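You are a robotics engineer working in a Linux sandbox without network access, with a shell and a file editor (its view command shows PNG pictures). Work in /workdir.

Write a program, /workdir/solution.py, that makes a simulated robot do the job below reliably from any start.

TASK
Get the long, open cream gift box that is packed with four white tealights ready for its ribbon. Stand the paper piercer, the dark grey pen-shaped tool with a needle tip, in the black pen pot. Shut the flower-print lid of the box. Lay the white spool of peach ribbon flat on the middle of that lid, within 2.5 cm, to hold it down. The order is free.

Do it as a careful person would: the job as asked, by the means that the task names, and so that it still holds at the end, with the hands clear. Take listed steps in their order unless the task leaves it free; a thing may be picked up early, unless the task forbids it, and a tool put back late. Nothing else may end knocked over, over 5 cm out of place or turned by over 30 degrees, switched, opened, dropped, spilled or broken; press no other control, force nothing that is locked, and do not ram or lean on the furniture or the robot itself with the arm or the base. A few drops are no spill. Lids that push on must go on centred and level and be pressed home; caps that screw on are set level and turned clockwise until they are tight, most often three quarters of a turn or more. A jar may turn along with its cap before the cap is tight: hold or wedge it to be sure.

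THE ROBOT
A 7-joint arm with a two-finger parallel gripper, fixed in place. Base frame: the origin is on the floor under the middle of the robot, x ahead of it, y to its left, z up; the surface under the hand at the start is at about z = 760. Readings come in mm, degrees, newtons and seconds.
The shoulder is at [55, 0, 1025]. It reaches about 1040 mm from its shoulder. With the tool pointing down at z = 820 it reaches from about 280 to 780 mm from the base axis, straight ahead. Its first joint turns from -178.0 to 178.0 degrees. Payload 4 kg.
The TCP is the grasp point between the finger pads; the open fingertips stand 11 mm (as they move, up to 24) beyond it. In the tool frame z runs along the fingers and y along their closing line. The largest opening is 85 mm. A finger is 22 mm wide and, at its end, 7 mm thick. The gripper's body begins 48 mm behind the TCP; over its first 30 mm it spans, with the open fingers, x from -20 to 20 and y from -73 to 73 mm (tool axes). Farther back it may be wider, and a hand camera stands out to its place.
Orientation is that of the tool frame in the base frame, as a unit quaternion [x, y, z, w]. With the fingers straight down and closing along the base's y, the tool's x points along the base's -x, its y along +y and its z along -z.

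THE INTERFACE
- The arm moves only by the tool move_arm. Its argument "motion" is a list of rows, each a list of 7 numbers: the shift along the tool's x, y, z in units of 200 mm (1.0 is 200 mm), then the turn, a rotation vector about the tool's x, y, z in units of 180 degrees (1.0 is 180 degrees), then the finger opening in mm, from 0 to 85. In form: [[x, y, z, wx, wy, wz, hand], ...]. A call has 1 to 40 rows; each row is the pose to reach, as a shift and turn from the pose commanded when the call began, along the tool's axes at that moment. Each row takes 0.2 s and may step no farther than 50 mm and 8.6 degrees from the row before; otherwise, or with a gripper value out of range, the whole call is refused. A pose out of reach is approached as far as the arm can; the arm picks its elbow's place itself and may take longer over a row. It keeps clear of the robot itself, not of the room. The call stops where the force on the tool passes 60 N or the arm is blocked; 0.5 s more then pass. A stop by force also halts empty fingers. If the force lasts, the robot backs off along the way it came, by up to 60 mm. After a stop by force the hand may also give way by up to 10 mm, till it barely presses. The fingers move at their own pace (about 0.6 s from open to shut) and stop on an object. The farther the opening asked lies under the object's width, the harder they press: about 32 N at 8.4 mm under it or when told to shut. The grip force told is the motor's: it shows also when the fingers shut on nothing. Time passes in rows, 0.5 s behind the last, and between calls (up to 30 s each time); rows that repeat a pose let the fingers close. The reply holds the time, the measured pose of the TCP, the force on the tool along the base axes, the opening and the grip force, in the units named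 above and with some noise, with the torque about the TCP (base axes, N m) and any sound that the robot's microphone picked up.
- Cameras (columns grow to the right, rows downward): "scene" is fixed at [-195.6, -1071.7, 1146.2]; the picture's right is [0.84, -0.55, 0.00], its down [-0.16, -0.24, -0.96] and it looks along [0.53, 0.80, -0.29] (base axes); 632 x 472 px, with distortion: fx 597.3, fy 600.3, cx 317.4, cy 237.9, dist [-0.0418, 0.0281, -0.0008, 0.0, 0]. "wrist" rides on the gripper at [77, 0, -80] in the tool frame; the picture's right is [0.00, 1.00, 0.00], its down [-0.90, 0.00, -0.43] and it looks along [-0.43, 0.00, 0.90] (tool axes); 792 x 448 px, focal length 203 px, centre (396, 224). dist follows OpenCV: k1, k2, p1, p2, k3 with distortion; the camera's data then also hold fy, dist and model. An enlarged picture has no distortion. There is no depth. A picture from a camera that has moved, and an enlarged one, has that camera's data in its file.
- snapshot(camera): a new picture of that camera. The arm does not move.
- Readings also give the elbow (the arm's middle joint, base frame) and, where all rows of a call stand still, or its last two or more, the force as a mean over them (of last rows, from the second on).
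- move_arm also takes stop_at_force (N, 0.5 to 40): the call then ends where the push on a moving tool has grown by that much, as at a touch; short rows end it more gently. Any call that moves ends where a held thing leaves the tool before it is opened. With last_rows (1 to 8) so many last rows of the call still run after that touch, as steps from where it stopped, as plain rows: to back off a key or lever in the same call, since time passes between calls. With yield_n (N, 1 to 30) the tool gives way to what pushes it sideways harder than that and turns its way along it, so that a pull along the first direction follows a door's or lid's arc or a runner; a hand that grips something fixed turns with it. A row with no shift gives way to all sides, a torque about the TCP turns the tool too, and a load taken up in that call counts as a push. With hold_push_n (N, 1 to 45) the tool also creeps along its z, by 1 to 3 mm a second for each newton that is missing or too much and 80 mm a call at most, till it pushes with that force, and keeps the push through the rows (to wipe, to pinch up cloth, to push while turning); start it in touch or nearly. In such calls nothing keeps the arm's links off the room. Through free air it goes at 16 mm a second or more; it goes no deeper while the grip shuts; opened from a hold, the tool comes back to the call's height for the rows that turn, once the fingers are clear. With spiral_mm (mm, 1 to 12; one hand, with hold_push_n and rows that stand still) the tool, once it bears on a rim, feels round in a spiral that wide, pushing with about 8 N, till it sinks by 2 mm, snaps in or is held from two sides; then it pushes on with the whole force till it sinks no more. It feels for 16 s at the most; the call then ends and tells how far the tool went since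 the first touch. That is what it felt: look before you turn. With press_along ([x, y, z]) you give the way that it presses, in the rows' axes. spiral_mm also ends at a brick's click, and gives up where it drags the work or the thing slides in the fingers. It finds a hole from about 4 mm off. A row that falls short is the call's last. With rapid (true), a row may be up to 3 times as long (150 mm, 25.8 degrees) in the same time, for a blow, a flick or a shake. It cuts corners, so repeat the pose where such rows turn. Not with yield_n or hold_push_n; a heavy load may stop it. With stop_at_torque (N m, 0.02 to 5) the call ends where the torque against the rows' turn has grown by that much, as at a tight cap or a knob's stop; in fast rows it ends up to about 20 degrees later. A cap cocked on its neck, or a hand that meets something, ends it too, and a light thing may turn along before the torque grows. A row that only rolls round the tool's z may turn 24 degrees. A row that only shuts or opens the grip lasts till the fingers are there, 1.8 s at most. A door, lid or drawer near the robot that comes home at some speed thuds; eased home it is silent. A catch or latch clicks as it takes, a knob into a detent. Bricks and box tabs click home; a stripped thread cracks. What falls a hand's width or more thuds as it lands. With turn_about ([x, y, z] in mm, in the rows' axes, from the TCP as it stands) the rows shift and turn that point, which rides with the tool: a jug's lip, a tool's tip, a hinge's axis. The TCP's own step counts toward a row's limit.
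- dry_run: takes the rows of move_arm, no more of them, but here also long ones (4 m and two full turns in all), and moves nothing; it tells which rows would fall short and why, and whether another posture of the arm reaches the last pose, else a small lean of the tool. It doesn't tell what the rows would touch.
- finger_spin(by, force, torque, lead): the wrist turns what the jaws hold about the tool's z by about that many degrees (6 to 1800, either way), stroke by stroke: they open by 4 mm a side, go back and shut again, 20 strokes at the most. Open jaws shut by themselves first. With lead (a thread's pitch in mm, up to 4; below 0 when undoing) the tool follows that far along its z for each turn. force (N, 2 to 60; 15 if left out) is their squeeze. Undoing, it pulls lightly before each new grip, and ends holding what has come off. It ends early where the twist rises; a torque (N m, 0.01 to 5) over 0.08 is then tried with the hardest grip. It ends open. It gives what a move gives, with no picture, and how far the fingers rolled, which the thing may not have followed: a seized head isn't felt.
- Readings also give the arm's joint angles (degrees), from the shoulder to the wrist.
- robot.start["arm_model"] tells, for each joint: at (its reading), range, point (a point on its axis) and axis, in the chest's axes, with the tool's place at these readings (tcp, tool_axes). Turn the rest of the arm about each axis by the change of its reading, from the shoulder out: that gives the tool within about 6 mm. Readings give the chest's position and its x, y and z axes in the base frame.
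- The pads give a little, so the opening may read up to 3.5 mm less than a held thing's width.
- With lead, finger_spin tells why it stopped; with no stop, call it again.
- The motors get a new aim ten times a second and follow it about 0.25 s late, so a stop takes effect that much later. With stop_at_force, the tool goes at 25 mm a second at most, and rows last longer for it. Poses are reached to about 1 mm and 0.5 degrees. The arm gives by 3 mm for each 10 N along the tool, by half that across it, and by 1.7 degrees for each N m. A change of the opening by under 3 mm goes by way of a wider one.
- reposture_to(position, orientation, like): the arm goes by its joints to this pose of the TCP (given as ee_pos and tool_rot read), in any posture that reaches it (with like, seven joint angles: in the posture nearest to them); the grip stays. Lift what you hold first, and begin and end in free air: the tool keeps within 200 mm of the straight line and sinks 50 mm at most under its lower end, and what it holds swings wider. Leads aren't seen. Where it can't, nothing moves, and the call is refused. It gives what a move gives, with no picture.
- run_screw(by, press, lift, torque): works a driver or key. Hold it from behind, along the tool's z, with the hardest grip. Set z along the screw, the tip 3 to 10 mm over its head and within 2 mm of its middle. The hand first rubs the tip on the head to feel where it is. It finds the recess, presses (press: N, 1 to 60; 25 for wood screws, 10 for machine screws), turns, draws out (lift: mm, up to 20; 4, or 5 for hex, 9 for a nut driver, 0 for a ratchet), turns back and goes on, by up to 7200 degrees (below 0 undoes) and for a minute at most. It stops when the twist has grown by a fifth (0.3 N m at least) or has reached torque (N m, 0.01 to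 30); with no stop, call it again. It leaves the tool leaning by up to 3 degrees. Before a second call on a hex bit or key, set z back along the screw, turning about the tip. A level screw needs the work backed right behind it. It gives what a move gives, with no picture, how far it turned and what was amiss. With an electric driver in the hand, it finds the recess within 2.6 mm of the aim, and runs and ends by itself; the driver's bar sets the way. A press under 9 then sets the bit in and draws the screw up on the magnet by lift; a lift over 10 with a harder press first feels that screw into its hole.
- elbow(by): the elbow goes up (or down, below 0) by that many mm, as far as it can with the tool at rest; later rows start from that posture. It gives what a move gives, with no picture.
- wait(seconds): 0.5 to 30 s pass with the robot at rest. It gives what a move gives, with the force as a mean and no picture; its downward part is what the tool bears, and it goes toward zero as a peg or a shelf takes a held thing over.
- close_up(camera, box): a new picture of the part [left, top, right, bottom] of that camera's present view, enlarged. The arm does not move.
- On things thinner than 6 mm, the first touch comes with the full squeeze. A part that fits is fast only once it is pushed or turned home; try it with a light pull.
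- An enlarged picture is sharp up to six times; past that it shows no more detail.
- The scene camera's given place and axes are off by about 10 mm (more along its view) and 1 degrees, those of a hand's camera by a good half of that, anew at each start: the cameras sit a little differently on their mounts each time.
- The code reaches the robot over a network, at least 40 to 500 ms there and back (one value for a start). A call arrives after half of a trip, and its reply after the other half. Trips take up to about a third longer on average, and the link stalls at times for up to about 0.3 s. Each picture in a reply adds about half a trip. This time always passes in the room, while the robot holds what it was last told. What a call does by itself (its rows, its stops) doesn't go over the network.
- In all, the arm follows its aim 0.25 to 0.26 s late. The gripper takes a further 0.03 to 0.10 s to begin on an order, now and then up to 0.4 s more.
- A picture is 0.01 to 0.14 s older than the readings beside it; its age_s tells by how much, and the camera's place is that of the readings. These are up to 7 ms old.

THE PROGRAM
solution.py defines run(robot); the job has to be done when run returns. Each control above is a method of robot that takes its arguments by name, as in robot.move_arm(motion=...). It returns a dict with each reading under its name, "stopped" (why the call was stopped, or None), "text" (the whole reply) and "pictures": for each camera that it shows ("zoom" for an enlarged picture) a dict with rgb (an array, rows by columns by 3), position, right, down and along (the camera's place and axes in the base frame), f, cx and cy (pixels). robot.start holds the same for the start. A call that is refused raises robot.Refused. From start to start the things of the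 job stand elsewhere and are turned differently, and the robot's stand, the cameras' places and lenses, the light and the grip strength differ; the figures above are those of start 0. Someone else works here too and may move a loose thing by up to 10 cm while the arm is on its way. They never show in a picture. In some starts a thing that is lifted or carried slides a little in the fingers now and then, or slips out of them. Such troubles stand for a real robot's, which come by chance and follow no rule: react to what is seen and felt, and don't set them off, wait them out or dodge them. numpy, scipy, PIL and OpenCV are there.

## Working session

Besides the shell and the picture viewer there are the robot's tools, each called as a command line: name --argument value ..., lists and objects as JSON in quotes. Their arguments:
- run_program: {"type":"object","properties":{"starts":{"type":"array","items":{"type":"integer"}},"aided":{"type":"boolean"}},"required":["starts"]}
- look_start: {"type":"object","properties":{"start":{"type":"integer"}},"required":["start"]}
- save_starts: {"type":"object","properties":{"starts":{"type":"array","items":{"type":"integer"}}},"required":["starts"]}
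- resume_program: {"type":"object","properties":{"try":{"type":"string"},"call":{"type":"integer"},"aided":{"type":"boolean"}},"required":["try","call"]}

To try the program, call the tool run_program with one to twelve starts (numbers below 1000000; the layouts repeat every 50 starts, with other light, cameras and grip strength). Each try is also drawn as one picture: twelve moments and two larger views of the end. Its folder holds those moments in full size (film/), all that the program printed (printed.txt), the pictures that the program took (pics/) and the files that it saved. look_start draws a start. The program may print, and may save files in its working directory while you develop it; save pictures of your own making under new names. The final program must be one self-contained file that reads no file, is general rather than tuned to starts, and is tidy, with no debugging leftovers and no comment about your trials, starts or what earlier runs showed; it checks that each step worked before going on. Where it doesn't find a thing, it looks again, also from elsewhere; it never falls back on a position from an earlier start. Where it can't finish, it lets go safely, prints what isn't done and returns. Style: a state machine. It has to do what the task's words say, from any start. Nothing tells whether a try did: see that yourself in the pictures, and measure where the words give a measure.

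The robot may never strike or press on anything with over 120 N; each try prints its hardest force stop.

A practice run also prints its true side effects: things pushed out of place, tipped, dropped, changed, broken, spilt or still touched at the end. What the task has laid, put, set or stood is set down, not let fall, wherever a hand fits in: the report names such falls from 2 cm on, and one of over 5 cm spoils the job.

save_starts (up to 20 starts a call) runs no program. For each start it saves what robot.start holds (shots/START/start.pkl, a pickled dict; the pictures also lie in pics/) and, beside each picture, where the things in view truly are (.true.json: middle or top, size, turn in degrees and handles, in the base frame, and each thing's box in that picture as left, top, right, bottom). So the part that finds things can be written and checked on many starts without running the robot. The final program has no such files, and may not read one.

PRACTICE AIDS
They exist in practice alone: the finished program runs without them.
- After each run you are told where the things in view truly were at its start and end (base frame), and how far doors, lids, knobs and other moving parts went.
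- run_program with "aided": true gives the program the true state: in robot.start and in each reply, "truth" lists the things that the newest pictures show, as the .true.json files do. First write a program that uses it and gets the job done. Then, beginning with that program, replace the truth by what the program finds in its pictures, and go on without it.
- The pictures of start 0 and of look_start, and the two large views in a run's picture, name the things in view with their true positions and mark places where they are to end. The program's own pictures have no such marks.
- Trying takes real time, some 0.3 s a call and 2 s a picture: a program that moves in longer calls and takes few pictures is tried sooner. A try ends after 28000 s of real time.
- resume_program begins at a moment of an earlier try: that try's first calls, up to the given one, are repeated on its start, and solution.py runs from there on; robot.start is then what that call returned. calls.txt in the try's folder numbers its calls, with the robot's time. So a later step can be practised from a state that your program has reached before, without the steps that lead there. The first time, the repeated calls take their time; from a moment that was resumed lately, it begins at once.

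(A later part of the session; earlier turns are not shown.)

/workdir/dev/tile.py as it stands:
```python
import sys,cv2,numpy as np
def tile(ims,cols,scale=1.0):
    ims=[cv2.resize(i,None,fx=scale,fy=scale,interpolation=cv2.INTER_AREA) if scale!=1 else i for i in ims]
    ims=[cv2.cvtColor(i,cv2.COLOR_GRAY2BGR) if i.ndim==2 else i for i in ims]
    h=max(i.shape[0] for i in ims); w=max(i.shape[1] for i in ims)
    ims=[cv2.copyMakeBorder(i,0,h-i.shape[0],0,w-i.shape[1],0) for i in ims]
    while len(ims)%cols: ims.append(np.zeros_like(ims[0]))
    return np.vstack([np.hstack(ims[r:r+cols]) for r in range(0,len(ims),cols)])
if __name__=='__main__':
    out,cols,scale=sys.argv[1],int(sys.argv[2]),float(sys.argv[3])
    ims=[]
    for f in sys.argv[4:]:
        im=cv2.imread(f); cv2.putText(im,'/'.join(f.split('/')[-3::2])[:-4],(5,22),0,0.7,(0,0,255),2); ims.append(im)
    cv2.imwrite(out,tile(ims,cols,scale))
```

```bash
cd /workdir && cat src/5_pot.py src/6_plan.py
```

```text
# --------------------------------------------------------------------------
# A way between the pens
# --------------------------------------------------------------------------

def backdrop_mask(view, near):
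    """Where a picture shows the pale table or the wooden floor, also through the pot's mesh."""
    hue, saturation, value = cv2.split(cv2.cvtColor(cv2.GaussianBlur(view.colour, (0, 0), 0.7), cv2.COLOR_RGB2HSV))
    pale = (saturation < 0.28) & (value > 0.42)
    wooden = (abs(hue - 28) < 12) & (saturation < 0.62) & (value > 0.3)
    wire = np.ones((int(1.1 * view.focal / norm(near - view.place)) * 2 + 1,) * 2, np.uint8)
    mask = cv2.morphologyEx((pale | wooden).astype(np.uint8), cv2.MORPH_CLOSE, wire)
    return cv2.morphologyEx(mask, cv2.MORPH_OPEN, wire).astype(np.float32)


def solid_voxels(views, voxels):
    """Where something stands: there all views see one and the same colour, and no backdrop."""
    middle = voxels.mean(axis=(0, 1, 2))
    tints, things, seen = [], [], 0
    for view in views:
        colour = view.blurred(view.colour, middle, 2.0)
        tints.append(view.sample(colour / (colour.sum(axis=2, keepdims=True) + 0.15), voxels)[0])
        backdrop, in_sight = view.sample(backdrop_mask(view, middle), voxels)
        things.append((1 - backdrop) * in_sight)
        seen = seen + in_sight
    tints, things = np.array(tints), np.array(things)
    agreeing = np.max([thing * np.sum(things * np.exp(-(norm(tints - tint) / 0.12) ** 2), axis=0)
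                       for tint, thing in zip(tints, things)], axis=0)
    solidity = (agreeing - 0.5 * (seen - things.sum(axis=0))) / np.maximum(seen, 4)
    solid = ndimage.gaussian_filter(solidity, (1.6, 0.7, 0.7), mode="nearest") > 0.42
    return ndimage.binary_opening(solid, np.ones((3, 2, 2)))


@dataclass
class Pen:
    """A stick in the pot, measured from the middle of the pot's foot."""
    top: np.ndarray
    lean: np.ndarray    # its run for each mm of height
    radius: float


def find_pens(views, pot, cell=1.5):
    """The pens' parts over the rim are sought in columns that fan out as leaning pens do.

    Only a thick pen stands free of the rim. A ballpoint's bright button does not show.
    """
    apex = 150.0
    heights = np.arange(POT_HEIGHT + 12, PENS_HEIGHT + 2, 2.0)
    columns = grid(np.zeros(3), 54, cell)
    voxels = np.array([columns * (z + apex) / (POT_HEIGHT + apex) + UP * z for z in heights])
    solid = solid_voxels(views, voxels + pot)
    taken, pens = solid[3:].any(axis=0), []
    while taken.any():
        depth = ndimage.gaussian_filter(ndimage.distance_transform_edt(taken) * cell, 0.7) * taken
        peak = np.unravel_index(depth.argmax(), depth.shape)
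        from_peak = norm(columns - columns[peak])
        points = voxels[solid & (from_peak < depth[peak] + 3)]
        taken &= from_peak > depth[peak] + 5
        if len(points) < 25:
            continue
        middle, height = points.mean(axis=0), points[:, 2].max()
        off_rim = norm(middle[:2]) < POT_RADIUS - 15
        if off_rim and depth[peak] <= 5.8 and any(norm(pen.top[:2]) < POT_RADIUS - 15 for pen in pens):
            continue
        thick = off_rim or depth[peak] > 5.8
        usual_lean = UP if thick else (middle + UP * apex) / (middle[2] + apex)
        rises = points[:, 2] - middle[2]
        lean = (rises @ (points - middle) / len(points) + 300 * usual_lean) / (rises.var() + 300)
        radius, to_top = (9.5, -5) if thick else (4.0, 2) if height > 155 else (5.3, 12)
        pens.append(Pen(middle + lean * (height + to_top - middle[2]), lean, radius))
    return pens


class PotRoom:
    """How much room the pens and the wall leave on the way down to each millimetre of the pot."""
    HALF, HEIGHT = 90, 220

    def __init__(self, pot, pens):
        self.pot = pot
        flat = grid(np.zeros(3), self.HALF, 1).astype(np.float32)
        self.room = np.empty((self.HEIGHT, *flat.shape[:2]), np.float32)
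        for z in range(self.HEIGHT):
            room = np.hypot(norm(flat) - POT_RADIUS + 1, max(z - POT_HEIGHT + 2, 0)) - 2
            for pen in pens:
                over = z - (pen.top[2] - 0.6 * pen.radius)
                beside = apart(flat, pen.top + pen.lean * min(z - pen.top[2], 0))
                room = np.minimum(room, np.hypot(beside, max(over, 0)) - pen.radius)
            self.room[z] = room
        self.room = np.minimum.accumulate(self.room[::-1])[::-1]

    def at(self, offsets):
        """The room at those offsets from the middle of the pot's foot."""
        cells = np.rint(offsets).astype(np.int32) + [self.HALF, self.HALF, 0]
        x, y, z = np.moveaxis(np.clip(cells, 0, np.array(self.room.shape[::-1]) - 1), -1, 0)
        return self.room[z, y, x]


@dataclass(frozen=True)
class BackGrip:
    """The lying piercer taken near its back end, with the fingers leaning toward its needle."""
    tilt: float

    @property
    def along(self):
        return np.array([np.cos(np.radians(self.tilt)), 0.0, np.sin(np.radians(self.tilt))])

    def point(self, from_needle):
        """Places on the held piercer's axis, in tool axes."""
        above = np.cross([0.0, 1.0, 0.0], self.along)
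        pinch = np.array([-11.0, 0.0, finger_reach(2 * PIERCER_RADIUS)]) + above * (PIERCER_RADIUS - 0.5)
        return pinch + np.multiply.outer(PIERCER_LENGTH - BACK_HOLD - np.asarray(from_needle), self.along)

    def pose(self, piercer):
        axes = attitude(piercer.heading, self.tilt)
        pinch = piercer.foot - level(piercer.heading) * (BARREL_LENGTH / 2 - BACK_HOLD)
        return fingertip_pose(pinch, axes, ROUND_PIERCER, -11), axes

    def raising(self, position, heading):
        """Poses that lift the piercer a little and set the hand upright, the needle low over the table."""
        attitudes = [attitude(heading, tilt) for tilt in (self.tilt, *np.linspace(self.tilt, 0, 11))]
        lifts = [10] + [20 + ((attitudes[0] - axes) @ self.point(0))[2] for axes in attitudes[1:]]
        return [(position + UP * lift, axes) for lift, axes in zip(lifts, attitudes)]


@dataclass
class Insertion:
    """The needle's place and the tool's axes as the fingers let go; they come from straight above."""
    grip: BackGrip
    needle: np.ndarray
    axes: np.ndarray
    room: float

    @property
    def position(self):
        return self.needle - self.axes @ self.grip.point(0)

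    @property
    def hover(self):
        return self.position + UP * (TABLE + OVER_PENS - self.needle[2]), self.axes

    def approach(self, arm, start):
        """Poses that take the hand, low and upright, to the pot's side, and from there up and over the pens."""
        position, axes = self.hover
        height = start[0][2] + CLUTTER_HEIGHT - 10
        place = position + level(bearing(start[0] - position)) * min(apart(start[0], position), 150)
        beside = at_height(place, height), attitude(facing(axes) + arm.outward(place) - arm.outward(position))
        return (arm.route(start, beside, height, step=25)
                + arm.route(beside, self.hover, position[2], step=25, least_gap=-3))


def plan_insertions(arm, pens, grips):
    """Ways into the pot, the best first: clear of the pens, deep, and near the rim it will lean on."""
    hand = hand_points(LET_GO)
    hand = hand[hand[:, 2] > -85]
    stations = np.arange(0.0, PIERCER_LENGTH, 4.0)
    radii = np.concatenate([np.zeros(len(hand)), np.interp(stations, [0, 21, 22, 45], [0.5, 0.5, 3, 5]) - 2])
    gaps = np.arange(NEEDLE_GAP - 3, 0, -4)
    spots = np.array([(x, y, POT_FLOOR + z) for x, y, z in product(range(-15, 16, 3), range(-15, 16, 3), gaps)
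                      if np.hypot(x, y) <= 15], np.float32)
    plans = []
    for grip, heading, lean in product(grips, range(0, 360, 10), (0, 3, 6, 10)):
        axes = attitude(heading, grip.tilt - 90 + lean)
        position = pens.pot - axes @ grip.point(0)
        strain = max(arm.strain(position + UP * z, axes) for z in (POT_FLOOR + 15, 100, OVER_PENS))
        if strain == np.inf:
            continue
        offsets = ((np.vstack([hand, grip.point(stations)]) - grip.point(0)) @ axes.T).astype(np.float32)
        near = pens.at(offsets + UP * 15) < 22
        room = (pens.at(offsets[near] + spots[:, None]) - radii[near]).min(axis=1, initial=20)
        toward_rim = -spots @ level(heading) if lean > 0 else -norm(spots[:, :2])
        merit = np.minimum(room, PEN_CLEARANCE) - 0.05 * spots[:, 2] + 0.06 * toward_rim - 0.2 * strain
        best = merit.argmax()
        plan = Insertion(grip, pens.pot + spots[best], axes, room[best])
        if arm.strain(*plan.hover) < np.inf:
            plans.append((merit[best], plan))
    return [plan for _, plan in sorted(plans, key=lambda entry: -entry[0])]


# --------------------------------------------------------------------------
# Choosing grips
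# --------------------------------------------------------------------------

def placed_hand(pose, opening):
    """Points of the hand and of the wrist's underside at that pose."""
    position, axes = pose
    wrist = HAND_SPHERES[2:, :3] @ axes.T - np.outer(HAND_SPHERES[2:, 3], UP)
    return np.vstack([hand_points(opening)[::3] @ axes.T, wrist]) + position


def cheapest(options, what):
    """Of (cost, option) pairs, the option with the least finite cost."""
    cost, option = min(options, key=lambda entry: entry[0], default=(np.inf, None))
    if cost == np.inf:
        raise Setback(f"there is no way to {what}")
    return option


def plan_lid_push(arm, box, hinge_side):
    """Poses for the shut fingertips: down behind the open lid, then round its hinge onto the box."""
    back = level(hinge_side)
    hinge = box.foot + back * BOX_WIDTH / 2 + UP * BOX_HEIGHT
    places = [hinge + back * 36 + UP * 70, hinge + back * 36 + UP * 24]
    for angle in np.radians(np.arange(115, 4, -5)):
        places.append(hinge + 30 * (UP * np.sin(angle) - back * np.cos(angle)) + back * np.sin(angle) + UP * np.cos(angle))
    options = []
    for (side, tilt), shift in product([(180, 0), *product([0], range(0, 41, 5))], (0, -25, 25, -50, 50)):
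        axes, aside = attitude(hinge_side + side, tilt), level(hinge_side + 90) * shift
        poses = [(fingertip_pose(place + aside, axes, 0, 11 if side else -11), axes) for place in places]
        options.append((arm.effort(poses[::4], 0) + (tilt / 20) ** 2 + side / 180 + abs(shift) / 15, poses))
    return cheapest(options, "reach the lid")


def plan_top_grip(arm, table, piercer, failed):
    """A pose with the fingers on both sides of the barrel, clear of its neighbours."""
    options = []
    for shift, side, tilt in product(range(-32, 33, 8), (0, 180), range(-30, 51, 5)):
        axes = attitude(piercer.heading + side, tilt)
        spot = piercer.foot + level(piercer.heading) * shift
        position = fingertip_pose(spot, axes, ROUND_PIERCER, -np.clip(tilt, -11, 11))
        cost = (arm.effort([(position, axes), (position + UP * 50, axes)], ROUND_PIERCER) + (tilt / 25) ** 2
                + abs(shift) / 30 + table.crowding(placed_hand((position, axes), ROUND_PIERCER), -3) / 2
                + 3 * sum(apart(position, place) < 14 for place in failed))
        options.append((cost, (position, axes)))
    return cheapest(options, "reach the piercer")


def plan_roll(arm, table, piercer):
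    """The way off the piercer's more crowded side, and a pose of the shut fingers for rolling it that way."""
    barrel = piercer.foot + np.outer(np.arange(-40, 41, 10), level(piercer.heading))
    away = max((piercer.heading + 90, piercer.heading - 90), key=lambda way: table.room(barrel + level(way) * 26).mean())
    options = []
    for side, tilt, shift in product((0, 180), range(0, 21, 5), (0, -20, 20)):
        axes = attitude(away + side, tilt)
        pose = fingertip_pose(piercer.foot + level(piercer.heading) * shift, axes, 0), axes
        options.append((arm.effort([pose], 0) + (tilt / 5) ** 2 + abs(shift) / 10, pose))
    return level(away), cheapest(options, "roll the piercer into the open")


def back_grip_cost(arm, table, insertion, piercer, margin):
    """How awkward it is to take the piercer by its back end as it lies, and to bring it over the pot."""
    grip = insertion.grip
    position, axes = grip.pose(piercer)
    body = grip.point(np.arange(0, PIERCER_LENGTH, 20.0)) @ axes.T + position
    if table.crowding(np.vstack([body, placed_hand((position, axes), ROUND_PIERCER)]), margin) > 0:
        return np.inf
    raising = grip.raising(position, piercer.heading)
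    cost = arm.effort([(position, axes), (position + UP * 50, axes), *raising[3::4]], ROUND_PIERCER, 5 + margin)
    if cost == np.inf:
        return cost
    return cost + max(arm.strain(*pose) for pose in insertion.approach(arm, raising[-1]))


def moved_along(pose, before, after):
    """The tool's pose when the thing in its grip has gone from one place to another."""
    spin = turn(UP, after.heading - before.heading)
    return after.foot + spin @ (pose[0] - before.foot), spin @ pose[1]


def plan_staging(arm, table, insertion, piercer, top_grip):
    """A bare place for the piercer, and a heading there, at which its back end can be taken."""
    spots = table.points[::7, ::7].reshape(-1, 3)
    spots = spots[(table.room(spots) > 50) & (apart(spots, arm.pot) > 150) & (apart(spots, arm.pot) < 480)]
    rough = []
    for spot, heading in product(spots, range(0, 360, 15)):
        if table.room(spot + np.outer([-190, -130, -65, 80], level(heading))).min() > 35:
            staged = Sighting(PIERCER, at_height(spot, TABLE), heading)
            cost = (arm.strain(*insertion.grip.pose(staged)) + arm.strain(*moved_along(top_grip, piercer, staged))
                    + apart(spot, piercer.foot) / 300 + apart(spot, arm.pot) / 400 - min(table.room(spot), 130) / 100)
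            if cost < np.inf:
                rough.append((cost, staged))
    options = []
    for cost, staged in sorted(rough, key=lambda entry: entry[0]):
        laying = moved_along(top_grip, piercer, staged)
        cost += arm.effort([laying], ROUND_PIERCER, 45)
        if cost < np.inf:
            cost += back_grip_cost(arm, table, insertion, staged, 25)
        if cost < np.inf:
            way = arm.route(top_grip, laying, top_grip[0][2] + CLUTTER_HEIGHT)
            cost += max(arm.strain(*pose) + (pose[0][2] - TABLE) / 60 for pose in way)
        if cost < np.inf:
            options.append((cost, staged))
        if len(options) == 25:
            break
    return cheapest(options, "lay the piercer ready")


@dataclass(frozen=True)
class SpoolGrip:
    """The lying spool taken across its rim."""
    heading: float
    tilt: float

    def pose(self, foot, spin=0.0):
        """The fingertips' lowest corners level with that foot, the pads beside its middle."""
        axes, edge = attitude(self.heading + spin, self.tilt), min(self.tilt / 2, 7)
        return fingertip_pose(foot, axes, OPEN, -edge) + UP * np.sin(np.radians(self.tilt)) * (11 - edge), axes

    def entry(self, foot):
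        """The open fingers barely span the spool, so they come down behind its middle and slide in."""
        return self.pose(foot - level(self.heading) * 28 + UP * 7)


@dataclass
class Winding:
    """A clockwise turn that frees the spool from the pad's edge.

    It winds the ribbon in while a finger swings round and wedges the pad off. Rolling along
    the edge at first, and drawing away from it later, keeps the pad from being shoved far.
    """
    sweep: float
    roll: np.ndarray
    draw: np.ndarray

    def shift(self, angle):
        return self.roll * min(angle / 60, 1) + self.draw * np.clip((angle - 45) / 45, 0, 1)

    def poses(self, grip, foot, step):
        return [grip.pose(foot + self.shift(angle), -angle) for angle in [*np.arange(step, self.sweep, step), self.sweep]]


def away_from_pad(pad, spool, margin):
    """The way off the pad's edge if that may be caught between the spool's flanges, else None."""
    if spool.foot[2] > TABLE + PAD_HEIGHT or not 0 < beyond_pad(pad, spool.foot) < SPOOL_RADIUS + margin:
        return None
    return level(max(range(0, 360, 2), key=lambda heading: beyond_pad(pad, spool.foot + level(heading))))


def layings(arm, tilt, box):
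    """Grips of that tilt over the lid, and their costs; the fingers had best be beside the box."""
    for heading in range(0, 360, 10):
        grip = SpoolGrip(heading, tilt)
        yield (arm.effort([grip.pose(box.foot + UP * BOX_HEIGHT)], OPEN, 0)
               - (level(heading) @ level(box.heading)) ** 2), grip


class SpoolPlanner:
    """Chooses how to take the spool, given what lies round it and where it has to go."""
    TILTS = range(0, 56, 5)

    def __init__(self, arm, table, pad, spool, box, failed):
        self.arm, self.table, self.pad, self.foot, self.failed = arm, table, pad, spool.foot, failed
        self.laying_costs = {tilt: min(cost for cost, _ in layings(arm, tilt, box)) for tilt in self.TILTS}

    def crowding(self, poses):
        return max(self.table.crowding(placed_hand(pose, OPEN), -3) for pose in poses)

    def grip_cost(self, grip):
        """How awkward a grip is, and how near it brings the fingers to the spool's neighbours and the pad's edge."""
        poses = [grip.entry(self.foot), grip.pose(self.foot)]
        cost = (self.arm.effort([*poses, grip.entry(self.foot + UP * 45)], OPEN)
                + self.laying_costs[grip.tilt] + (grip.tilt / 25) ** 2)
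        if cost == np.inf:
            return cost
        fingertips = self.foot + np.outer([-46, 46], level(grip.heading + 90))
        on_pad = self.foot[2] < TABLE + 3 and beyond_pad(self.pad, fingertips).min() < 15
        return (cost + self.crowding(poses) / 2 + 10 * on_pad
                + 4 * sum(abs(wrap(grip.heading - other.heading)) < 25 for other in self.failed))

    def plain_grip(self):
        grips = [SpoolGrip(heading, tilt) for heading, tilt in product(range(0, 360, 10), self.TILTS)]
        return cheapest([(self.grip_cost(grip), grip) for grip in grips], "reach the spool")

    def grip_and_winding(self, away):
        """A grip, skewed from the way off the pad, and a turn that brings a finger far round to the edge."""
        options = []
        for side, skew, tilt in product((0, 180), (18, 0, -18, 50, 90), self.TILTS):
            grip = SpoolGrip(bearing(away) + side + skew, tilt)
            grip_cost = self.grip_cost(grip)
            longest = wrap(grip.heading - self.arm.outward(self.foot)) + WRIST_TURN
            for end, roll, draw in product((120, 100, 80, 70, 62, 56, 50, 40), (25, 12, 0), (8, 0)):
                winding = Winding(skew + end, np.cross(away, UP) * roll, away * draw)
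                cost = grip_cost if winding.sweep < longest else np.inf
                if cost < np.inf:
                    cost += self.arm.effort(winding.poses(grip, self.foot, 90), OPEN)
                if cost < np.inf:
                    cost += (self.crowding(winding.poses(grip, self.foot, 20))
                             + self.table.crowding(ring(self.foot + winding.shift(90), SPOOL_RADIUS), -3)) / 3
                    cost += (140 - winding.sweep) / 20 + max(70 - end, 0) / 3 + (25 - roll) / 20 + (8 - draw) / 30
                options.append((cost, (grip, winding)))
        return cheapest(options, "free the spool from the pad")


def plan_draw(arm, grip, away):
    """Poses that draw the raised spool far off the pad's edge; the hand may lean further to gain reach."""
    heading, options = facing(arm.axes), []
    for length, veer, swing, lean in product(range(20, 161, 20), (0, -20, 20), range(0, 91, 15), range(0, 31, 10)):
        end = (arm.position + level(bearing(away) + veer) * length,
               attitude(heading + swing, min(grip.tilt + lean, 70)))
        cost = arm.effort([end], OPEN)
        if cost < np.inf:
            cost += arm.effort(arm.leg(arm.pose, end, 60, 30), OPEN)
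        options.append((cost / 2 + (160 - length) / 20 + (veer / 18) ** 2 + swing / 60 + lean / 20, end))
    return arm.leg(arm.pose, cheapest(options, "draw the ribbon out"), 5)


def plan_lid_view(arm, grip, box):
    """A pose beside the box from which the camera sees both its ends past the held spool."""
    options = []
    for heading in range(0, 360, 10):
        pose = SpoolGrip(heading, max(grip.tilt, 25)).pose(box.foot + UP * (BOX_HEIGHT + 45) - level(heading) * 120)
        options.append((arm.effort([pose], OPEN) + 3 * (level(heading) @ level(box.heading)) ** 4, pose))
    return cheapest(options, "see the lid")


def plan_laying(arm, grip, box):
    return cheapest([(cost + (angle_between(arm.axes, attitude(turned.heading, turned.tilt)) / 120) ** 2, turned)
                     for cost, turned in layings(arm, grip.tilt, box)], "bring the spool over the lid")
```

```bash
cd /workdir && cat src/7_job.py
```

```text
# --------------------------------------------------------------------------
# The state machine
# --------------------------------------------------------------------------

SURVEY = "surveying the table"
LID = "shutting the lid"
PIERCER_IN_POT = "standing the piercer in the pot"
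SPOOL_ON_LID = "laying the spool on the lid"
PATIENCE = {SURVEY: 4, LID: 6, PIERCER_IN_POT: 16, SPOOL_ON_LID: 10}


def needle_end(piercer, views):
    """How clearly the needle shows, and the heading of the end at which it does."""
    return max((needle_evidence(views, piercer, heading), heading)
               for heading in (piercer.heading, piercer.heading + 180))


def is_box(sighting, views):
    return sighting.look is OPEN_BOX or 0.015 < flower_share(views, sighting) < 0.25


def is_piercer(sighting, views):
    """Dark edges look much like its barrel, so a poorer likeness needs a clearer needle and ends."""
    details = np.minimum([needle_end(sighting, views)[0], cap_evidence(views, sighting)], 0.12)
    return sighting.likeness + 2 * details.sum() > 0.97


def is_spool(sighting, views):
    return sighting.likeness > 0.6 or ribbon_share(views, sighting) > 0.12


class Job:
    """Each state is a method that returns the next one. A setback leads to `recover`."""

    def __init__(self, robot):
        self.robot = robot
        self.arm = Arm(robot)
        self.eye = Eye(robot, self.arm)
        self.scout = Scout(self.arm, self.eye)
        self.step, self.done, self.setbacks = SURVEY, set(), Counter()
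        self.box = self.piercer = self.spool = None
        self.hinge_side = None
        self.whole_table = self.nearby = None
        self.insertion = self.spool_grip = None
        self.just_shifted = self.hemmed_in = self.left_over_pot = False
        self.in_hand = None         # the look of what is held, and the pose at which it was taken
        self.failed_pinches, self.failed_insertions, self.failed_spool_grips = [], [], []

    def run(self):
        state = self.choose_step
        while state and self.setbacks.total() <= sum(PATIENCE.values()):
            try:
                state = state()
            except (Setback, self.robot.Refused) as trouble:
                print(f"While {self.step}: {trouble}.")
                self.setbacks[self.step] += 1
                state = self.recover
        undone = [step for step in (LID, PIERCER_IN_POT, SPOOL_ON_LID) if step not in self.done]
        print(f"Not done: {'; '.join(undone)}." if undone else "The box is ready for its ribbon.")

    # ---- between the steps

    def choose_step(self):
        """The first step that is still to do, has what it needs, and has not been given up."""
        for step, needs, state in ((SURVEY, set(), self.survey),
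                                   (LID, {SURVEY}, self.shut_lid),
                                   (PIERCER_IN_POT, {SURVEY}, self.measure_pot),
                                   (SPOOL_ON_LID, {LID}, self.find_spool)):
            if step not in self.done and needs <= self.done and self.setbacks[step] < PATIENCE[step]:
                self.step = step
                return state
        return self.withdraw

    def step_done(self):
        self.done.add(self.step)
        return self.choose_step

    def recover(self):
        """Put back whatever is still held, or note where it was lost, and clear the hand."""
        arm = self.arm
        if self.in_hand:
            look, (position, axes) = self.in_hand
            if arm.holding and apart(arm.position, position) + angle_between(arm.axes, axes) > 5:
                arm.follow(arm.route(arm.pose, (position + UP * CLUTTER_HEIGHT, axes), step=25))
            if arm.holding:
                arm.touch(position - UP * 5, axes, force=5, step=4)
            self.scout.places[look.name] = at_height(arm.position, TABLE + 3)
        self.release(OPEN if arm.opening > ROUND_PIERCER else ROUND_PIERCER, UP * 50)
        self.just_shifted = False
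        arm.unwind()
        return self.choose_step

    def withdraw(self):
        self.arm.unwind()

    def release(self, opening, retreat):
        self.arm.fingers(opening)
        self.in_hand, self.arm.load = None, np.zeros((0, 4))
        self.arm.move(self.arm.position + retreat, step=7)
        self.arm.opening = OPEN

    def confirm_place(self, sighting, half, least_likeness, along, across):
        """A last look, from right where the hand is, that the thing is still within those bounds."""
        view = self.eye.picture(ring(sighting.foot + UP * sighting.look.height, half))
        seen = refine(sighting, [view])
        if seen.likeness < least_likeness or np.any(abs(sighting.offsets(seen.foot)[:2]) > [along, across]):
            raise Setback(f"the {sighting.look.name} is no longer where it was")

    # ---- getting to know the table

    def survey(self):
        """Picture the table, learn the camera's seat over the box, and find the pad and the pot."""
        arm, eye, scout = self.arm, self.eye, self.scout
        scout.survey()
        box, overview = max(((search(OPEN_BOX, [view], *scout.area, 3.0)[0], view) for view in scout.overviews),
                            key=lambda pair: pair[0].likeness)
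        out = arm.outward(box.foot)
        views = [eye.look(box.foot, UP * 330 + level(out + side) * 80 - level(out) * 40, 200, turned)
                 for turned, side in ((70, -100), (0, 180), (-70, 100))]
        if not eye.calibrate([overview, *views], box.foot):
            raise Setback("the pictures do not agree")
        scout.places[OPEN_BOX.name] = box.foot
        scout.find_pad(box.foot)
        self.find_pot()
        return self.step_done

    def find_pot(self, half=90.0):
        self.arm.pot = None
        pot, views = self.scout.locate(POT_RIM, half=half)
        self.arm.pot = at_height(pot.foot, TABLE)
        return views

    # ---- the lid

    def lid_is_shut(self):
        """Find the box and the side of its hinge, and tell whether the lid lies flat on it."""
        box, views = self.scout.locate(OPEN_BOX, SHUT_BOX, confirm=is_box)
        sides = (box.heading + 90, box.heading - 90)
        if box.look is OPEN_BOX:
            self.eye.calibrate(views, box.foot)
            box = refine(box, views)
            self.hinge_side = max(sides, key=lambda side: lid_evidence(views, box, side))
        else:
            known = self.arm.outward(box.foot) if self.hinge_side is None else self.hinge_side
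            self.hinge_side = min(sides, key=lambda side: abs(wrap(side - known)))
        self.box = self.scout.settled(box, BOX_HEIGHT)
        return box.look is SHUT_BOX and box.foot[2] < self.box.foot[2] + 4

    def shut_lid(self):
        if self.lid_is_shut():
            return self.step_done
        arm = self.arm
        hover, behind, *arc = plan_lid_push(arm, self.box, self.hinge_side)
        arm.opening = 0
        arm.travel(*hover)
        if arm.touch(*behind, step=5):
            raise Setback("something is in the way behind the lid")
        arm.follow(arc, stop_at_force=5)
        arm.touch(arm.position - UP * 8, step=1.5)
        self.release(0, UP * 50)
        return self.check_lid

    def check_lid(self):
        if not self.lid_is_shut():
            raise Setback("the lid is not shut")
        return self.step_done

    # ---- the piercer

    def measure_pot(self):
        """See the pens from several sides, and choose a way between them."""
        if self.insertion is None:
            arm = self.arm
            views = self.find_pot()[:1]
            out, middle = arm.outward(arm.pot), arm.pot + UP * 115
            views += [self.eye.look(middle, UP * 200 + level(out + side) * 150, 90) for side in range(110, 251, 35)]
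            arm.pot = at_height(refine(Sighting(POT_RIM, arm.pot, 0.0), views).foot, TABLE)
            plans = plan_insertions(arm, PotRoom(arm.pot, find_pens(views, arm.pot)), (BackGrip(60), BackGrip(50)))
            self.insertion = cheapest(
                [(rank + 1000 * sum(angle_between(plan.axes, axes) < 25 for axes in self.failed_insertions), plan)
                 for rank, plan in enumerate(plans)], "reach into the pot")
        return self.find_piercer

    def find_piercer(self):
        """Find it, and decide whether it can be taken by its back end as it lies."""
        arm, scout = self.arm, self.scout
        try:
            piercer, views = scout.locate(PIERCER, half=110, confirm=is_piercer)
        except Setback:
            if self.left_over_pot:
                print("The piercer left the fingers over the pot and lies nowhere on the table.")
                return self.step_done
            raise
        self.left_over_pot = False
        evidence, heading = needle_end(piercer, views)
        piercer = self.piercer = scout.settled(replace(piercer, heading=heading), 4)
        self.nearby = TableMap(views, piercer.foot, 130, 2.0, 0.16)
        self.nearby.mark(bare=beside_piercer(piercer, self.nearby.points) < 16)
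        table = self.whole_table = TableMap(scout.overviews, *scout.area, 4.0, 0.09)
        blocked = np.any([apart(table.points, place) < 25 for place in self.failed_pinches], axis=0)
        table.mark(bare=beside_piercer(piercer, table.points) < 22, taken=blocked | (beyond_pad(scout.pad, table.points) < 0))
        if self.hemmed_in:
            return self.roll_piercer
        if evidence > 0.02 and back_grip_cost(arm, table, self.insertion, piercer, 10) < np.inf:
            return self.take_piercer
        if self.just_shifted:
            raise Setback("the piercer does not lie ready")
        return self.shift_piercer

    def roll_piercer(self):
        """Stroke it from above, away from the neighbour that has left the fingers no room."""
        arm, self.hemmed_in = self.arm, False
        away, (position, axes) = plan_roll(arm, self.nearby, self.piercer)
        arm.opening = 0
        for _ in range(4):
            arm.travel(position + UP * 35, axes, TABLE + 90)
            arm.touch(position - UP * 5, step=4)
            if arm.position[2] > position[2] + 2 * PIERCER_RADIUS + 3:
                position = position + away * 4
            else:
                arm.touch(arm.position + away * 22, force=6, step=4)
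        self.scout.places[PIERCER.name] = self.piercer.foot + away * 25
        self.release(0, UP * 50)
        return self.find_piercer

    def pinch_piercer(self, position, axes):
        arm = self.arm
        arm.opening = ROUND_PIERCER
        arm.travel(position + UP * 45, axes, TABLE + 130)
        self.confirm_place(self.piercer, 80, 0.7 * self.piercer.likeness, along=9, across=4.5)
        if not arm.touch(position + UP * 10, step=5):
            arm.touch(position - UP * 7)
        if arm.position[2] > position[2] + 6:
            self.failed_pinches.append(position)
            self.hemmed_in = True
            raise Setback("something is in the way of the fingers")
        if not 7 < arm.fingers(0) < 13:
            self.failed_pinches.append(position)
            raise Setback("the fingers missed the piercer")
        self.in_hand = PIERCER, arm.pose

    def shift_piercer(self):
        """Take it from above, and lay it where the hand can come at its back end."""
        arm = self.arm
        top_grip = plan_top_grip(arm, self.nearby, self.piercer, self.failed_pinches)
        try:
            staged = plan_staging(arm, self.whole_table, self.insertion, self.piercer, top_grip)
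        except Setback:
            self.failed_insertions.append(self.insertion.axes)
            self.insertion = None
            raise
        self.pinch_piercer(*top_grip)
        ends = self.piercer.foot + np.outer([-45, 0, 60], level(self.piercer.heading))
        arm.load = np.column_stack([(ends - arm.position) @ arm.axes, [18] * 3])
        position, axes = moved_along(top_grip, self.piercer, staged)
        arm.carry(arm.route(arm.pose, (position + UP * 20, axes), arm.position[2] + CLUTTER_HEIGHT - 4, 25))
        arm.touch(position - UP * 7)
        self.scout.places[PIERCER.name] = at_height(staged.foot, TABLE)
        self.release(ROUND_PIERCER, UP * 50)
        self.just_shifted = True
        return self.find_piercer

    def piercer_mark(self):
        """How far from the fingers the piercer's dark section seems to end; any slip changes that."""
        position, axes = self.arm.pose
        axis = self.insertion.grip.point(np.arange(85.0, -20.0, -1.0)) @ axes.T + position
        return slip_mark(self.eye.picture(axis), axis, axes[:, 1])

    def take_piercer(self):
        """Take it by its back end and bring it upright over the pot."""
        arm, grip = self.arm, self.insertion.grip
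        self.pinch_piercer(*grip.pose(self.piercer))
        arm.load = np.array([(*grip.point(0), 8), (*grip.point(60), 10)])
        mark = self.piercer_mark()
        raising = grip.raising(arm.position, self.piercer.heading)
        for poses in (raising, self.insertion.approach(arm, raising[-1])):
            arm.carry(poses)
            if abs(self.piercer_mark() - mark) > 6:
                raise Setback("the piercer has slid in the fingers")
        self.left_over_pot = True
        return self.stand_piercer

    def stand_piercer(self):
        """Lower it between the pens as far as the hand fits in, and let go."""
        arm, pot = self.arm, Sighting(POT_RIM, self.arm.pot, 0.0)
        plan, self.insertion = self.insertion, None
        try:
            self.confirm_place(pot, 70, 0.33, along=5, across=5)
            if arm.touch(plan.position + UP * 15, plan.axes, step=4) or arm.touch(plan.position, plan.axes, step=1.5):
                arm.move(arm.position + UP * 3)
            if not arm.holding:
                raise Setback("what was held slipped out")
            if plan.needle[2] + arm.position[2] - plan.position[2] > TABLE + POT_FLOOR + NEEDLE_GAP + 2:
                self.failed_insertions.append(plan.axes)
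                raise Setback("the pens are in the way")
            self.confirm_place(pot, 65, 0.2, along=12, across=12)
        except Setback:
            arm.move(at_height(arm.position, plan.hover[0][2]), step=10)
            arm.pot = None
            raise
        self.release(LET_GO, UP * 90)
        return self.check_pot

    def check_pot(self):
        """The pot must stand upright, and no piercer may lie beside it."""
        views = self.find_pot(half=130)
        for stray in close_sightings([PIERCER], views, self.arm.pot, 110):
            if is_piercer(stray, views):
                self.scout.places[PIERCER.name] = stray.foot
                raise Setback("the piercer lies outside the pot")
        return self.step_done

    # ---- the spool

    def find_spool(self):
        scout = self.scout
        if self.arm.pot is None:
            self.find_pot()
        self.arm.unwind()
        scout.find_pad(scout.pad.foot)
        spool, views = scout.locate(SPOOL, half=135, confirm=is_spool)
        self.spool = scout.settled(spool, 5)
        self.nearby = TableMap(views, spool.foot, 140, 2.0, 0.16)
        self.nearby.mark(bare=apart(self.nearby.points, spool.foot) < SPOOL_RADIUS + 9)
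        return self.take_spool

    def grasp_spool(self, grip):
        """Close the fingers on it; tell where its foot is, seen from the hand's true place."""
        arm, spool = self.arm, self.spool
        entry, axes = grip.entry(spool.foot)
        position = grip.pose(spool.foot)[0]
        arm.travel(entry + UP * 45, axes, TABLE + 110)
        self.confirm_place(spool, 70, 0.65 * spool.likeness, along=4.5, across=4.5)
        self.spool_grip = grip
        self.failed_spool_grips.append(grip)
        if arm.touch(entry, step=5) and arm.position[2] > entry[2] + 2:
            raise Setback("something is in the way of the fingers")
        arm.touch(at_height(position, entry[2]), force=8, step=4)
        arm.touch(position - UP * 2, step=1.5)
        arm.move(at_height(position, arm.position[2] + 1))
        if not 79 < arm.fingers(ON_SPOOL) < 84.5:
            raise Setback("the fingers missed the spool")
        self.in_hand = SPOOL, arm.pose
        arm.load = np.array([(*(spool.foot + UP * 6 - arm.position) @ arm.axes, SPOOL_RADIUS)])
        return spool.foot + arm.position - position

    def take_spool(self):
        """Take it, free it if it lies against the pad, and feel that it comes up alone."""
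        arm, pad, failed = self.arm, self.scout.pad, self.failed_spool_grips
        planner = SpoolPlanner(arm, self.nearby, pad, self.spool, self.box, failed)
        away = away_from_pad(pad, self.spool, 2 + 2 * len(failed))
        if away is None:
            self.grasp_spool(planner.plain_grip())
        else:
            grip, winding = planner.grip_and_winding(away)
            freed = arm.follow(winding.poses(grip, self.grasp_spool(grip), 3), stop_at_force=20)
            self.in_hand = SPOOL, arm.pose
            if not freed:
                raise Setback("the spool does not come off the pad's edge")
        arm.carry(arm.leg(arm.pose, (arm.position + UP * 22, arm.axes), 5))
        if arm.weight() > 2.4:
            arm.move(*self.in_hand[1], step=5)
            raise Setback("the pad comes up with the spool")
        arm.carry(arm.leg(arm.pose, (arm.position + UP * (CLUTTER_HEIGHT - 18), arm.axes), 10))
        if away is not None:
            arm.follow(plan_draw(arm, self.spool_grip, away), stop_at_force=8)
        failed.pop()
        return self.bring_spool

    def bring_spool(self):
        """Carry it beside the box, and see once more where that stands."""
        arm, box = self.arm, self.box
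        arm.carry(arm.route(arm.pose, plan_lid_view(arm, self.spool_grip, box), step=25))
        rim = ring(np.zeros(3), SPOOL_RADIUS + 4)
        held = arm.load[0, :3] + np.vstack([rim + UP * 9, rim - UP * 9]) @ attitude(0, self.spool_grip.tilt)
        view = self.eye.picture(ring(box.foot + UP * BOX_HEIGHT, 135), [held])
        seen = max((refine(replace(box, foot=foot), [view]) for foot in grid(box.foot, 32, 16).reshape(-1, 3)),
                   key=lambda sighting: sighting.likeness - apart(sighting.foot, box.foot) / 700)
        if seen.likeness < SHUT_BOX.enough:
            self.done.discard(LID)
            raise Setback("the shut box is no longer where it was")
        self.box = seen
        return self.lay_spool

    def lay_spool(self):
        """Lower it onto the middle of the lid by touch."""
        arm, box = self.arm, self.box
        grip, lid = plan_laying(arm, self.spool_grip, box), box.foot + UP * BOX_HEIGHT
        position, axes = grip.pose(lid)
        arm.carry(arm.route(arm.pose, (position + UP * 18, axes), arm.position[2], 20))
        if not arm.touch(position - UP * 9) or arm.position[2] > position[2] + 14:
            arm.move(position + UP * 30)
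            raise Setback("the spool does not meet the lid")
        self.scout.places.update({SPOOL.name: lid, SHUT_BOX.name: box.foot})
        self.release(OPEN, (UP - level(grip.heading)) * 25)
        return self.check_spool

    def check_spool(self):
        """The spool must lie on the middle of the lid, and the lid flat on the box."""
        spool, views = self.scout.locate(SPOOL, half=125, confirm=is_spool)
        boxes = close_sightings([BOX_ENDS], views, self.box.foot, 45)
        if not boxes:
            raise Setback("the shut lid does not show under the spool")
        along, across, height = boxes[0].offsets(spool.foot)
        if abs(along) > 15 or abs(across) > 10 or abs(height - BOX_HEIGHT) > 9:
            raise Setback("the spool is not on the middle of the lid")
        return self.step_done


def run(robot):
    Job(robot).run()
```

```bash
cd /workdir && cat dev/off.py dev/spy.py dev/build.sh dev/tr.sh dev/ed.py; cat /tmp/c1.py; ls runs | tail -40
```

```text
"""offline access to the logged pictures through the program's own classes"""
import sys,glob,pickle,types,numpy as np,cv2,os
sys.path.insert(0,'/workdir/dev')
from data import load,show
SRC=sorted(f for f in glob.glob('/workdir/src/*.py') if os.path.basename(f)[0] in '1234567')
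exec(compile(''.join(open(f).read() for f in SRC),'sol','exec'),globals())
RUNS=['008_start3','008_start4']+['009_start%d'%i for i in (0,1,2,5,6,10,12,16,20,27,29)]+['012_start%d'%i for i in (0,7,8,9,11,13,14,15)]
class Fake:
    def __init__(s,start): s.start=start
def session(run):
    d=load(run); r=Fake(d['start']); arm=Arm(r); eye=Eye(r,arm)
    def views(*tags):
        out=[]
        for e in d['log']:
            if e['tag'] in tags and e['camera']=='wrist':
                v=View(eye,e['pic'],min(e['width'],OPEN)); v.e=e; out.append(v)
        return out
    return d,arm,eye,views
np.set_printoptions(suppress=True,precision=2,linewidth=200)
def calibrated(run,k=1):
    d,arm,eye,views=session(run); s=pickle.load(open('/tmp/cal.pkl','rb'))[run][k]
    eye.shift,eye.twist,eye.doubt=s[:3],turn(s[3:],1),0.04
    return d,arm,eye,views
def patch(c,yaw,hx,hy,cell):
    u,v=np.meshgrid(np.arange(-hx,hx+cell/2,cell),np.arange(-hy,hy+cell/2,cell))
    return np.asarray(c,float)+u[...,None]*level(yaw)+v[...,None]*level(yaw+90)
def truth(v,what):
    k=v.e['known']
    if what in('box','shut'):
        l=k['flowered gift box lid']; back=np.cross(l['axis'],UP); back/=norm(back); return Sighting(OPEN_BOX if what=='box' else SHUT_BOX,np.array(l['pivot'])-back*20-UP*20,bearing(back),1)
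    if what=='piercer':
        t=k['paper piercer']; n=level(t['yaw']+180); return Sighting(PIERCER,np.array(t['centre'])-n*11-UP*5,bearing(n),1)
    if what=='spool':
        t=k['peach ribbon spool']; return Sighting(SPOOL,np.array(t['centre'])-UP*6.3,0,1)
    t=k['pen pot']; return Sighting(POT_RIM,at_height(t.get('centre',t.get('top')),760),0,1)
def new_session(run):
    d=load(run); r=Fake(d['start']); arm=Arm(r); eye=Eye(r,arm)
    eye.shift,eye.twist=d['log'][-1]['seat']; eye.doubt=0.04
    def views(*tags):
        out=[]
        for e in d['log']:
            if e['tag'] in tags or e['n'] in tags:
                v=View(eye,e['pic'],min(e['width'],OPEN)); v.e=e; out.append(v)
        return out
    return d,arm,eye,views
def true_pens(yaw):
    """pens in the pot's foot frame, from the true list of start 4"""
    out=[]
    for ang,r,zc,top,rad,lean in ((242,32.5,89,175,4,7),(302,29.7,75,146,5.3,7),(358,28.3,75,146,5.3,7),(60,32,89,175,4,6.5),(118,27.8,75,146,5.3,7),(174,16,71,139,9.5,0)):
        l=level(ang+yaw)*np.tan(np.radians(lean))+UP
        out.append(Pen(level(ang+yaw)*r+UP*zc+l*(top-zc),l,rad))
    return out


# ---- development only: logging of calls ----
import pickle, time, traceback
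class Spy:
    def __init__(s,robot):
        s._r=robot; s.start=robot.start; s.Refused=robot.Refused; s.log=[]; s.out=open('trace.txt','w'); s.last=robot.start; s.tag=''; s.n=0
    def say(s,*a): print(*a,file=s.out,flush=True)
    def __getattr__(s,name):
        def call(**kw):
            s.n+=1
            try: r=getattr(s._r,name)(**kw)
            except s._r.Refused as e: s.say(s.n,name,'REFUSED',e); raise
            if r.get('pictures'):
                for c,p in r['pictures'].items():
                    p=dict(p); p['rgb']=cv2.imencode('.png',p['rgb'])[1]
                    s.log.append(dict(n=s.n,tag=s.tag,camera=kw.get('camera'),pic=p,seat=(s.job.eye.shift,s.job.eye.twist),**{k:s.last[k] for k in('ee_pos','tool_rot','width','t')}))
                s.say(s.n,'pic')
            elif 'ee_pos' in r:
                s.last=r
                s.say(s.n,name[:4],len(kw.get('motion',[])),'t',r['t'],r['ee_pos'],'F',r['force'],'w',r['width'],np.round(r['joint angles']).astype(int).tolist(),str(r['stopped'] or '')[:60])
            return r
        return call
    def save(s):
        pickle.dump(dict(start=dict(s.start),log=s.log),open('log.pkl','wb')); s.out.close()
def brief(x):
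    if isinstance(x,Sighting): return f'<{x.look.name}/{x.look.paint.__name__[6:]} {x.foot.round(1).tolist()} h{x.heading:.1f} L{x.likeness:.2f}>'
    if isinstance(x,Insertion): return f'<tilt {x.grip.tilt} needle {x.needle.round().tolist()} lean {np.degrees(np.arccos(-(x.axes@x.grip.along)[2])):.0f} head {facing(x.axes):.0f} room {x.room:.1f}>'
    if isinstance(x,np.ndarray): return str(x.round(1).tolist()) if x.size<5 else '..'
    if isinstance(x,(list,tuple)): return '['+' '.join(brief(i) for i in x[:3])+']'
    if isinstance(x,(float,np.floating)): return f'{x:.3f}'
    return str(x).replace('array','').replace('np.float64','')[:130]
def run(robot):
    spy=Spy(robot); G=globals()
    if 'wrist' not in robot.start.get('pictures',{}):
        spy.start=dict(robot.start); spy.start['pictures']=robot.snapshot(camera='wrist')['pictures']
    def traced(f,name):
        def g(*a,**k):
            t=time.process_time(); r=f(*a,**k)
            if spy.tag=='bring_spool' and name=='refine': return r
            spy.say('     ',name,brief(r),f'{time.process_time()-t:.1f}s'); return r
        return g
    for n in 'refine search needle_end slip_mark lid_evidence plan_insertions plan_top_grip plan_roll plan_staging plan_draw plan_laying away_from_pad'.split(): G[n]=traced(G[n],n)
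    SpoolPlanner.plain_grip=traced(SpoolPlanner.plain_grip,'plan_spool_grip'); SpoolPlanner.grip_and_winding=traced(SpoolPlanner.grip_and_winding,'plan_winding')
    Eye.calibrate=traced(Eye.calibrate,'calibrate'); Arm.weight=traced(Arm.weight,'weight')
    def staged(f,name):
        def g(self):
            spy.tag=name; spy.say('--',name,brief(self.box) if name=='lay_spool' else '')
            try: return f(self)
            except Setback as e: spy.say('!! SETBACK',e); raise
        return g
    for n in 'recover survey shut_lid check_lid measure_pot find_piercer roll_piercer shift_piercer take_piercer stand_piercer check_pot find_spool take_spool bring_spool lay_spool check_spool'.split(): setattr(Job,n,staged(getattr(Job,n),n))
    try: spy.job=Job(spy); G.get('prepare',lambda j:0)(spy.job); spy.job.run()
    finally: spy.save()
#!/bin/sh
cd /workdir
if [ "$1" = final ]; then cat src/[1-7]*.py > solution.py; else cat src/[1-7]*.py dev/spy.py > solution.py; fi
python -c "import ast;ast.parse(open('solution.py').read())" && wc -l solution.py
#!/bin/sh
# short view of a trace: states, setbacks, stops, results
cut -c1-${W:-150} /workdir/runs/$1/trace.txt | grep -v ' pic$' | grep -E "${2:-^--|^!!|REFUSED|refine|plan_|weight|slip_mark|needle_end|calibrate|away}"
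def sub(path, old, new, count=1):
    path='/workdir/src/'+[f for f in __import__('os').listdir('/workdir/src') if f.startswith(str(path))][0]
    s=open(path).read(); assert old in s, (path, old); open(path,'w').write(s.replace(old,new,count))
import sys; sys.path.insert(0,'/workdir/dev')
from off import *
for run,ns,P in (('046_start113',(28,30,32),(214,-444,760)),('045_start52',(21,23,25),(497,-639,760))):
    d,arm,eye,views=new_session(run)
    seats=[]
    for e in d['log']:
        s=np.r_[e['seat'][0],Rotation.from_matrix(e['seat'][1]).as_rotvec(degrees=True)]
        if not seats or norm(s-seats[-1][1])>1e-6: seats.append((e['n'],s))
    for n,s in seats:
        eye.shift,eye.twist=s[:3],turn(s[3:],1)
        vs=views(*ns); r=Sighting(POT_RIM,np.array(P,float),0.)
        one=[fit_pattern(r,[v],1.0) for v in vs]; f=fit_pattern(r,vs,1.0)
        print(run,n,s.round(2),[(tuple((o.foot-P)[:2].round(1).tolist()),round(float(o.likeness),2)) for o in one],(f.foot-P).round(1),round(float(f.likeness),2))
036_start22
037_start13
037_start18
037_start21
037_start24
037_start25
037_start26
038_start25
039_start25
040_start13
040_start25
040_start26
040_start28
041_start1
041_start22
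041_start25
041_start28
042_start25
043_start25
044_start25
045_start52
045_start53
045_start54
045_start55
045_start56
045_start57
045_start58
045_start59
045_start60
045_start63
046_start113
046_start61
046_start62
046_start64
046_start65
046_start66
046_start67
046_start68
046_start69
046_start70
```

```bash
cd /workdir && cat dev/data.py; ls runs/046_start113; sh dev/tr.sh 046_start113 | head -50; cat runs/046_start113/printed.txt | head; python - <<'E'
import json,glob
print(glob.glob('/workdir/runs/046_start113/*'))
E
```

```text
import pickle,sys,cv2,numpy as np
sys.path.insert(0,'/workdir/dev')
from tile import tile
def load(run):
    d=pickle.load(open(f'/workdir/runs/{run}/log.pkl','rb'))
    for e in d['log']:
        e['pic']['rgb']=cv2.imdecode(e['pic']['rgb'],1)
    return d
def show(name,ims,cols,scale=1.0):
    ims=[np.clip(i*200,0,255).astype(np.uint8) if i.dtype!=np.uint8 else i for i in ims]
    ims=[i[...,::-1].copy() if i.ndim==3 else i for i in ims]
    cv2.imwrite(f'/workdir/view/{name}.png',tile(ims,cols,scale))
if __name__=='__main__':
    d=load(sys.argv[1]); tags=sys.argv[4:]
    ims=[]
    for e in d['log']:
        if not tags or e['tag'] in tags or str(e['n']) in tags:
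            im=e['pic']['rgb'].copy(); cv2.putText(im,f"{e['n']} {e['tag']}",(5,25),0,0.9,(255,0,0),2); ims.append(im)
    show('a',ims,int(sys.argv[2]),float(sys.argv[3]))
calls.txt
film
film.png
log.pkl
pics
printed.txt
solution.py
trace.txt
-- survey 
      calibrate True 0.7s
      refine <paper pad/pad [341.6, -620.3, 760.0] h45.2 L0.46> 0.1s
      refine <paper pad/pad [344.7, -618.2, 760.0] h45.1 L0.46> 0.1s
      refine <paper pad/pad [340.1, -621.2, 760.0] h45.2 L0.48> 0.1s
      refine <paper pad/pad [347.9, -615.3, 760.0] h45.5 L0.50> 0.1s
      refine <paper pad/pad [338.5, -622.9, 760.0] h45.1 L0.51> 0.1s
      refine <pen pot/pot_rim [219.2, -443.6, 769.6] h0.0 L0.13> 0.1s
      refine <pen pot/pot_rim [239.9, -405.4, 765.4] h0.0 L0.05> 0.0s
      refine <pen pot/pot_rim [182.9, -482.9, 765.0] h0.0 L-0.03> 0.1s
      refine <pen pot/pot_rim [812.3, 8.2, 766.3] h0.0 L0.08> 0.0s
      refine <pen pot/pot_rim [874.7, 76.1, 767.3] h0.0 L-0.01> 0.0s
      refine <pen pot/pot_rim [831.2, 19.2, 722.7] h0.0 L0.16> 0.1s
      refine <pen pot/pot_rim [541.3, -263.7, 761.9] h0.0 L0.01> 0.0s
      refine <pen pot/pot_rim [569.6, -219.0, 764.5] h0.0 L0.01> 0.0s
      refine <pen pot/pot_rim [541.5, -243.4, 637.4] h0.0 L0.10> 0.1s
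      refine <pen pot/pot_rim [219.3, -443.7, 769.3] h0.0 L0.12> 0.1s
      refine <pen pot/pot_rim [196.9, -488.2, 765.1] h0.0 L0.04> 0.0s
      refine <pen pot/pot_rim [174.0, -411.5, 763.4] h0.0 L0.02> 0.0s
      refine <pen pot/pot_rim [814.1, -10.0, 764.6] h0.0 L0.10> 0.0s
      refine <pen pot/pot_rim [792.6, -52.7, 764.1] h0.0 L0.06> 0.0s
      refine <pen pot/pot_rim [834.4, -5.0, 766.5] h0.0 L0.01> 0.1s
      refine <pen pot/pot_rim [229.3, -747.9, 758.5] h0.0 L0.03> 0.1s
      refine <pen pot/pot_rim [247.2, -784.3, 766.6] h0.0 L0.07> 0.1s
      refine <pen pot/pot_rim [199.1, -784.2, 763.1] h0.0 L0.01> 0.0s
!! SETBACK the pen pot was not found
-- recover 
-- survey 
      calibrate True 0.8s
      refine <paper pad/pad [338.6, -620.1, 760.0] h44.9 L0.50> 0.0s
      refine <paper pad/pad [340.5, -618.9, 760.0] h44.8 L0.49> 0.1s
      refine <paper pad/pad [336.6, -621.1, 760.0] h44.7 L0.51> 0.1s
      refine <paper pad/pad [345.4, -616.0, 760.0] h45.0 L0.54> 0.0s
      refine <paper pad/pad [336.6, -621.2, 760.0] h44.8 L0.54> 0.1s
      refine <pen pot/pot_rim [833.5, 4.6, 763.2] h0.0 L0.02> 0.0s
      refine <pen pot/pot_rim [932.9, 28.9, 773.5] h0.0 L0.05> 0.1s
      refine <pen pot/pot_rim [778.7, -76.0, 749.3] h0.0 L-0.00> 0.0s
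      refine <pen pot/pot_rim [330.0, 30.8, 774.3] h0.0 L-0.03> 0.1s
      refine <pen pot/pot_rim [417.2, 116.6, 764.7] h0.0 L0.01> 0.0s
      refine <pen pot/pot_rim [355.8, 85.4, 762.7] h0.0 L0.01> 0.0s
      refine <pen pot/pot_rim [-500.7, -752.7, 770.7] h0.0 L0.01> 0.0s
      refine <pen pot/pot_rim [-464.4, -744.6, 742.1] h0.0 L0.03> 0.0s
      refine <pen pot/pot_rim [-529.1, -785.9, 754.0] h0.0 L0.10> 0.0s
      refine <pen pot/pot_rim [255.6, -784.4, 761.8] h0.0 L0.07> 0.0s
      refine <pen pot/pot_rim [304.8, -809.4, 773.9] h0.0 L0.03> 0.0s
      refine <pen pot/pot_rim [233.8, -853.5, 762.8] h0.0 L-0.02> 0.0s
      refine <pen pot/pot_rim [-64.1, -327.1, 764.4] h0.0 L0.00> 0.0s
      refine <pen pot/pot_rim [3.6, -290.0, 763.4] h0.0 L-0.00> 0.0s
      refine <pen pot/pot_rim [-78.6, -380.9, 763.7] h0.0 L0.01> 0.0s
      refine <pen pot/pot_rim [416.1, -767.2, 768.6] h0.0 L0.02> 0.1s
While surveying the table: the pen pot was not found.
While surveying the table: the pen pot was not found.
While surveying the table: the pen pot was not found.
While surveying the table: the pen pot was not found.
Not done: shutting the lid; standing the piercer in the pot; laying the spool on the lid.
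['/workdir/runs/046_start113/film', '/workdir/runs/046_start113/calls.txt', '/workdir/runs/046_start113/solution.py', '/workdir/runs/046_start113/trace.txt', '/workdir/runs/046_start113/printed.txt', '/workdir/runs/046_start113/pics', '/workdir/runs/046_start113/log.pkl', '/workdir/runs/046_start113/film.png']
```

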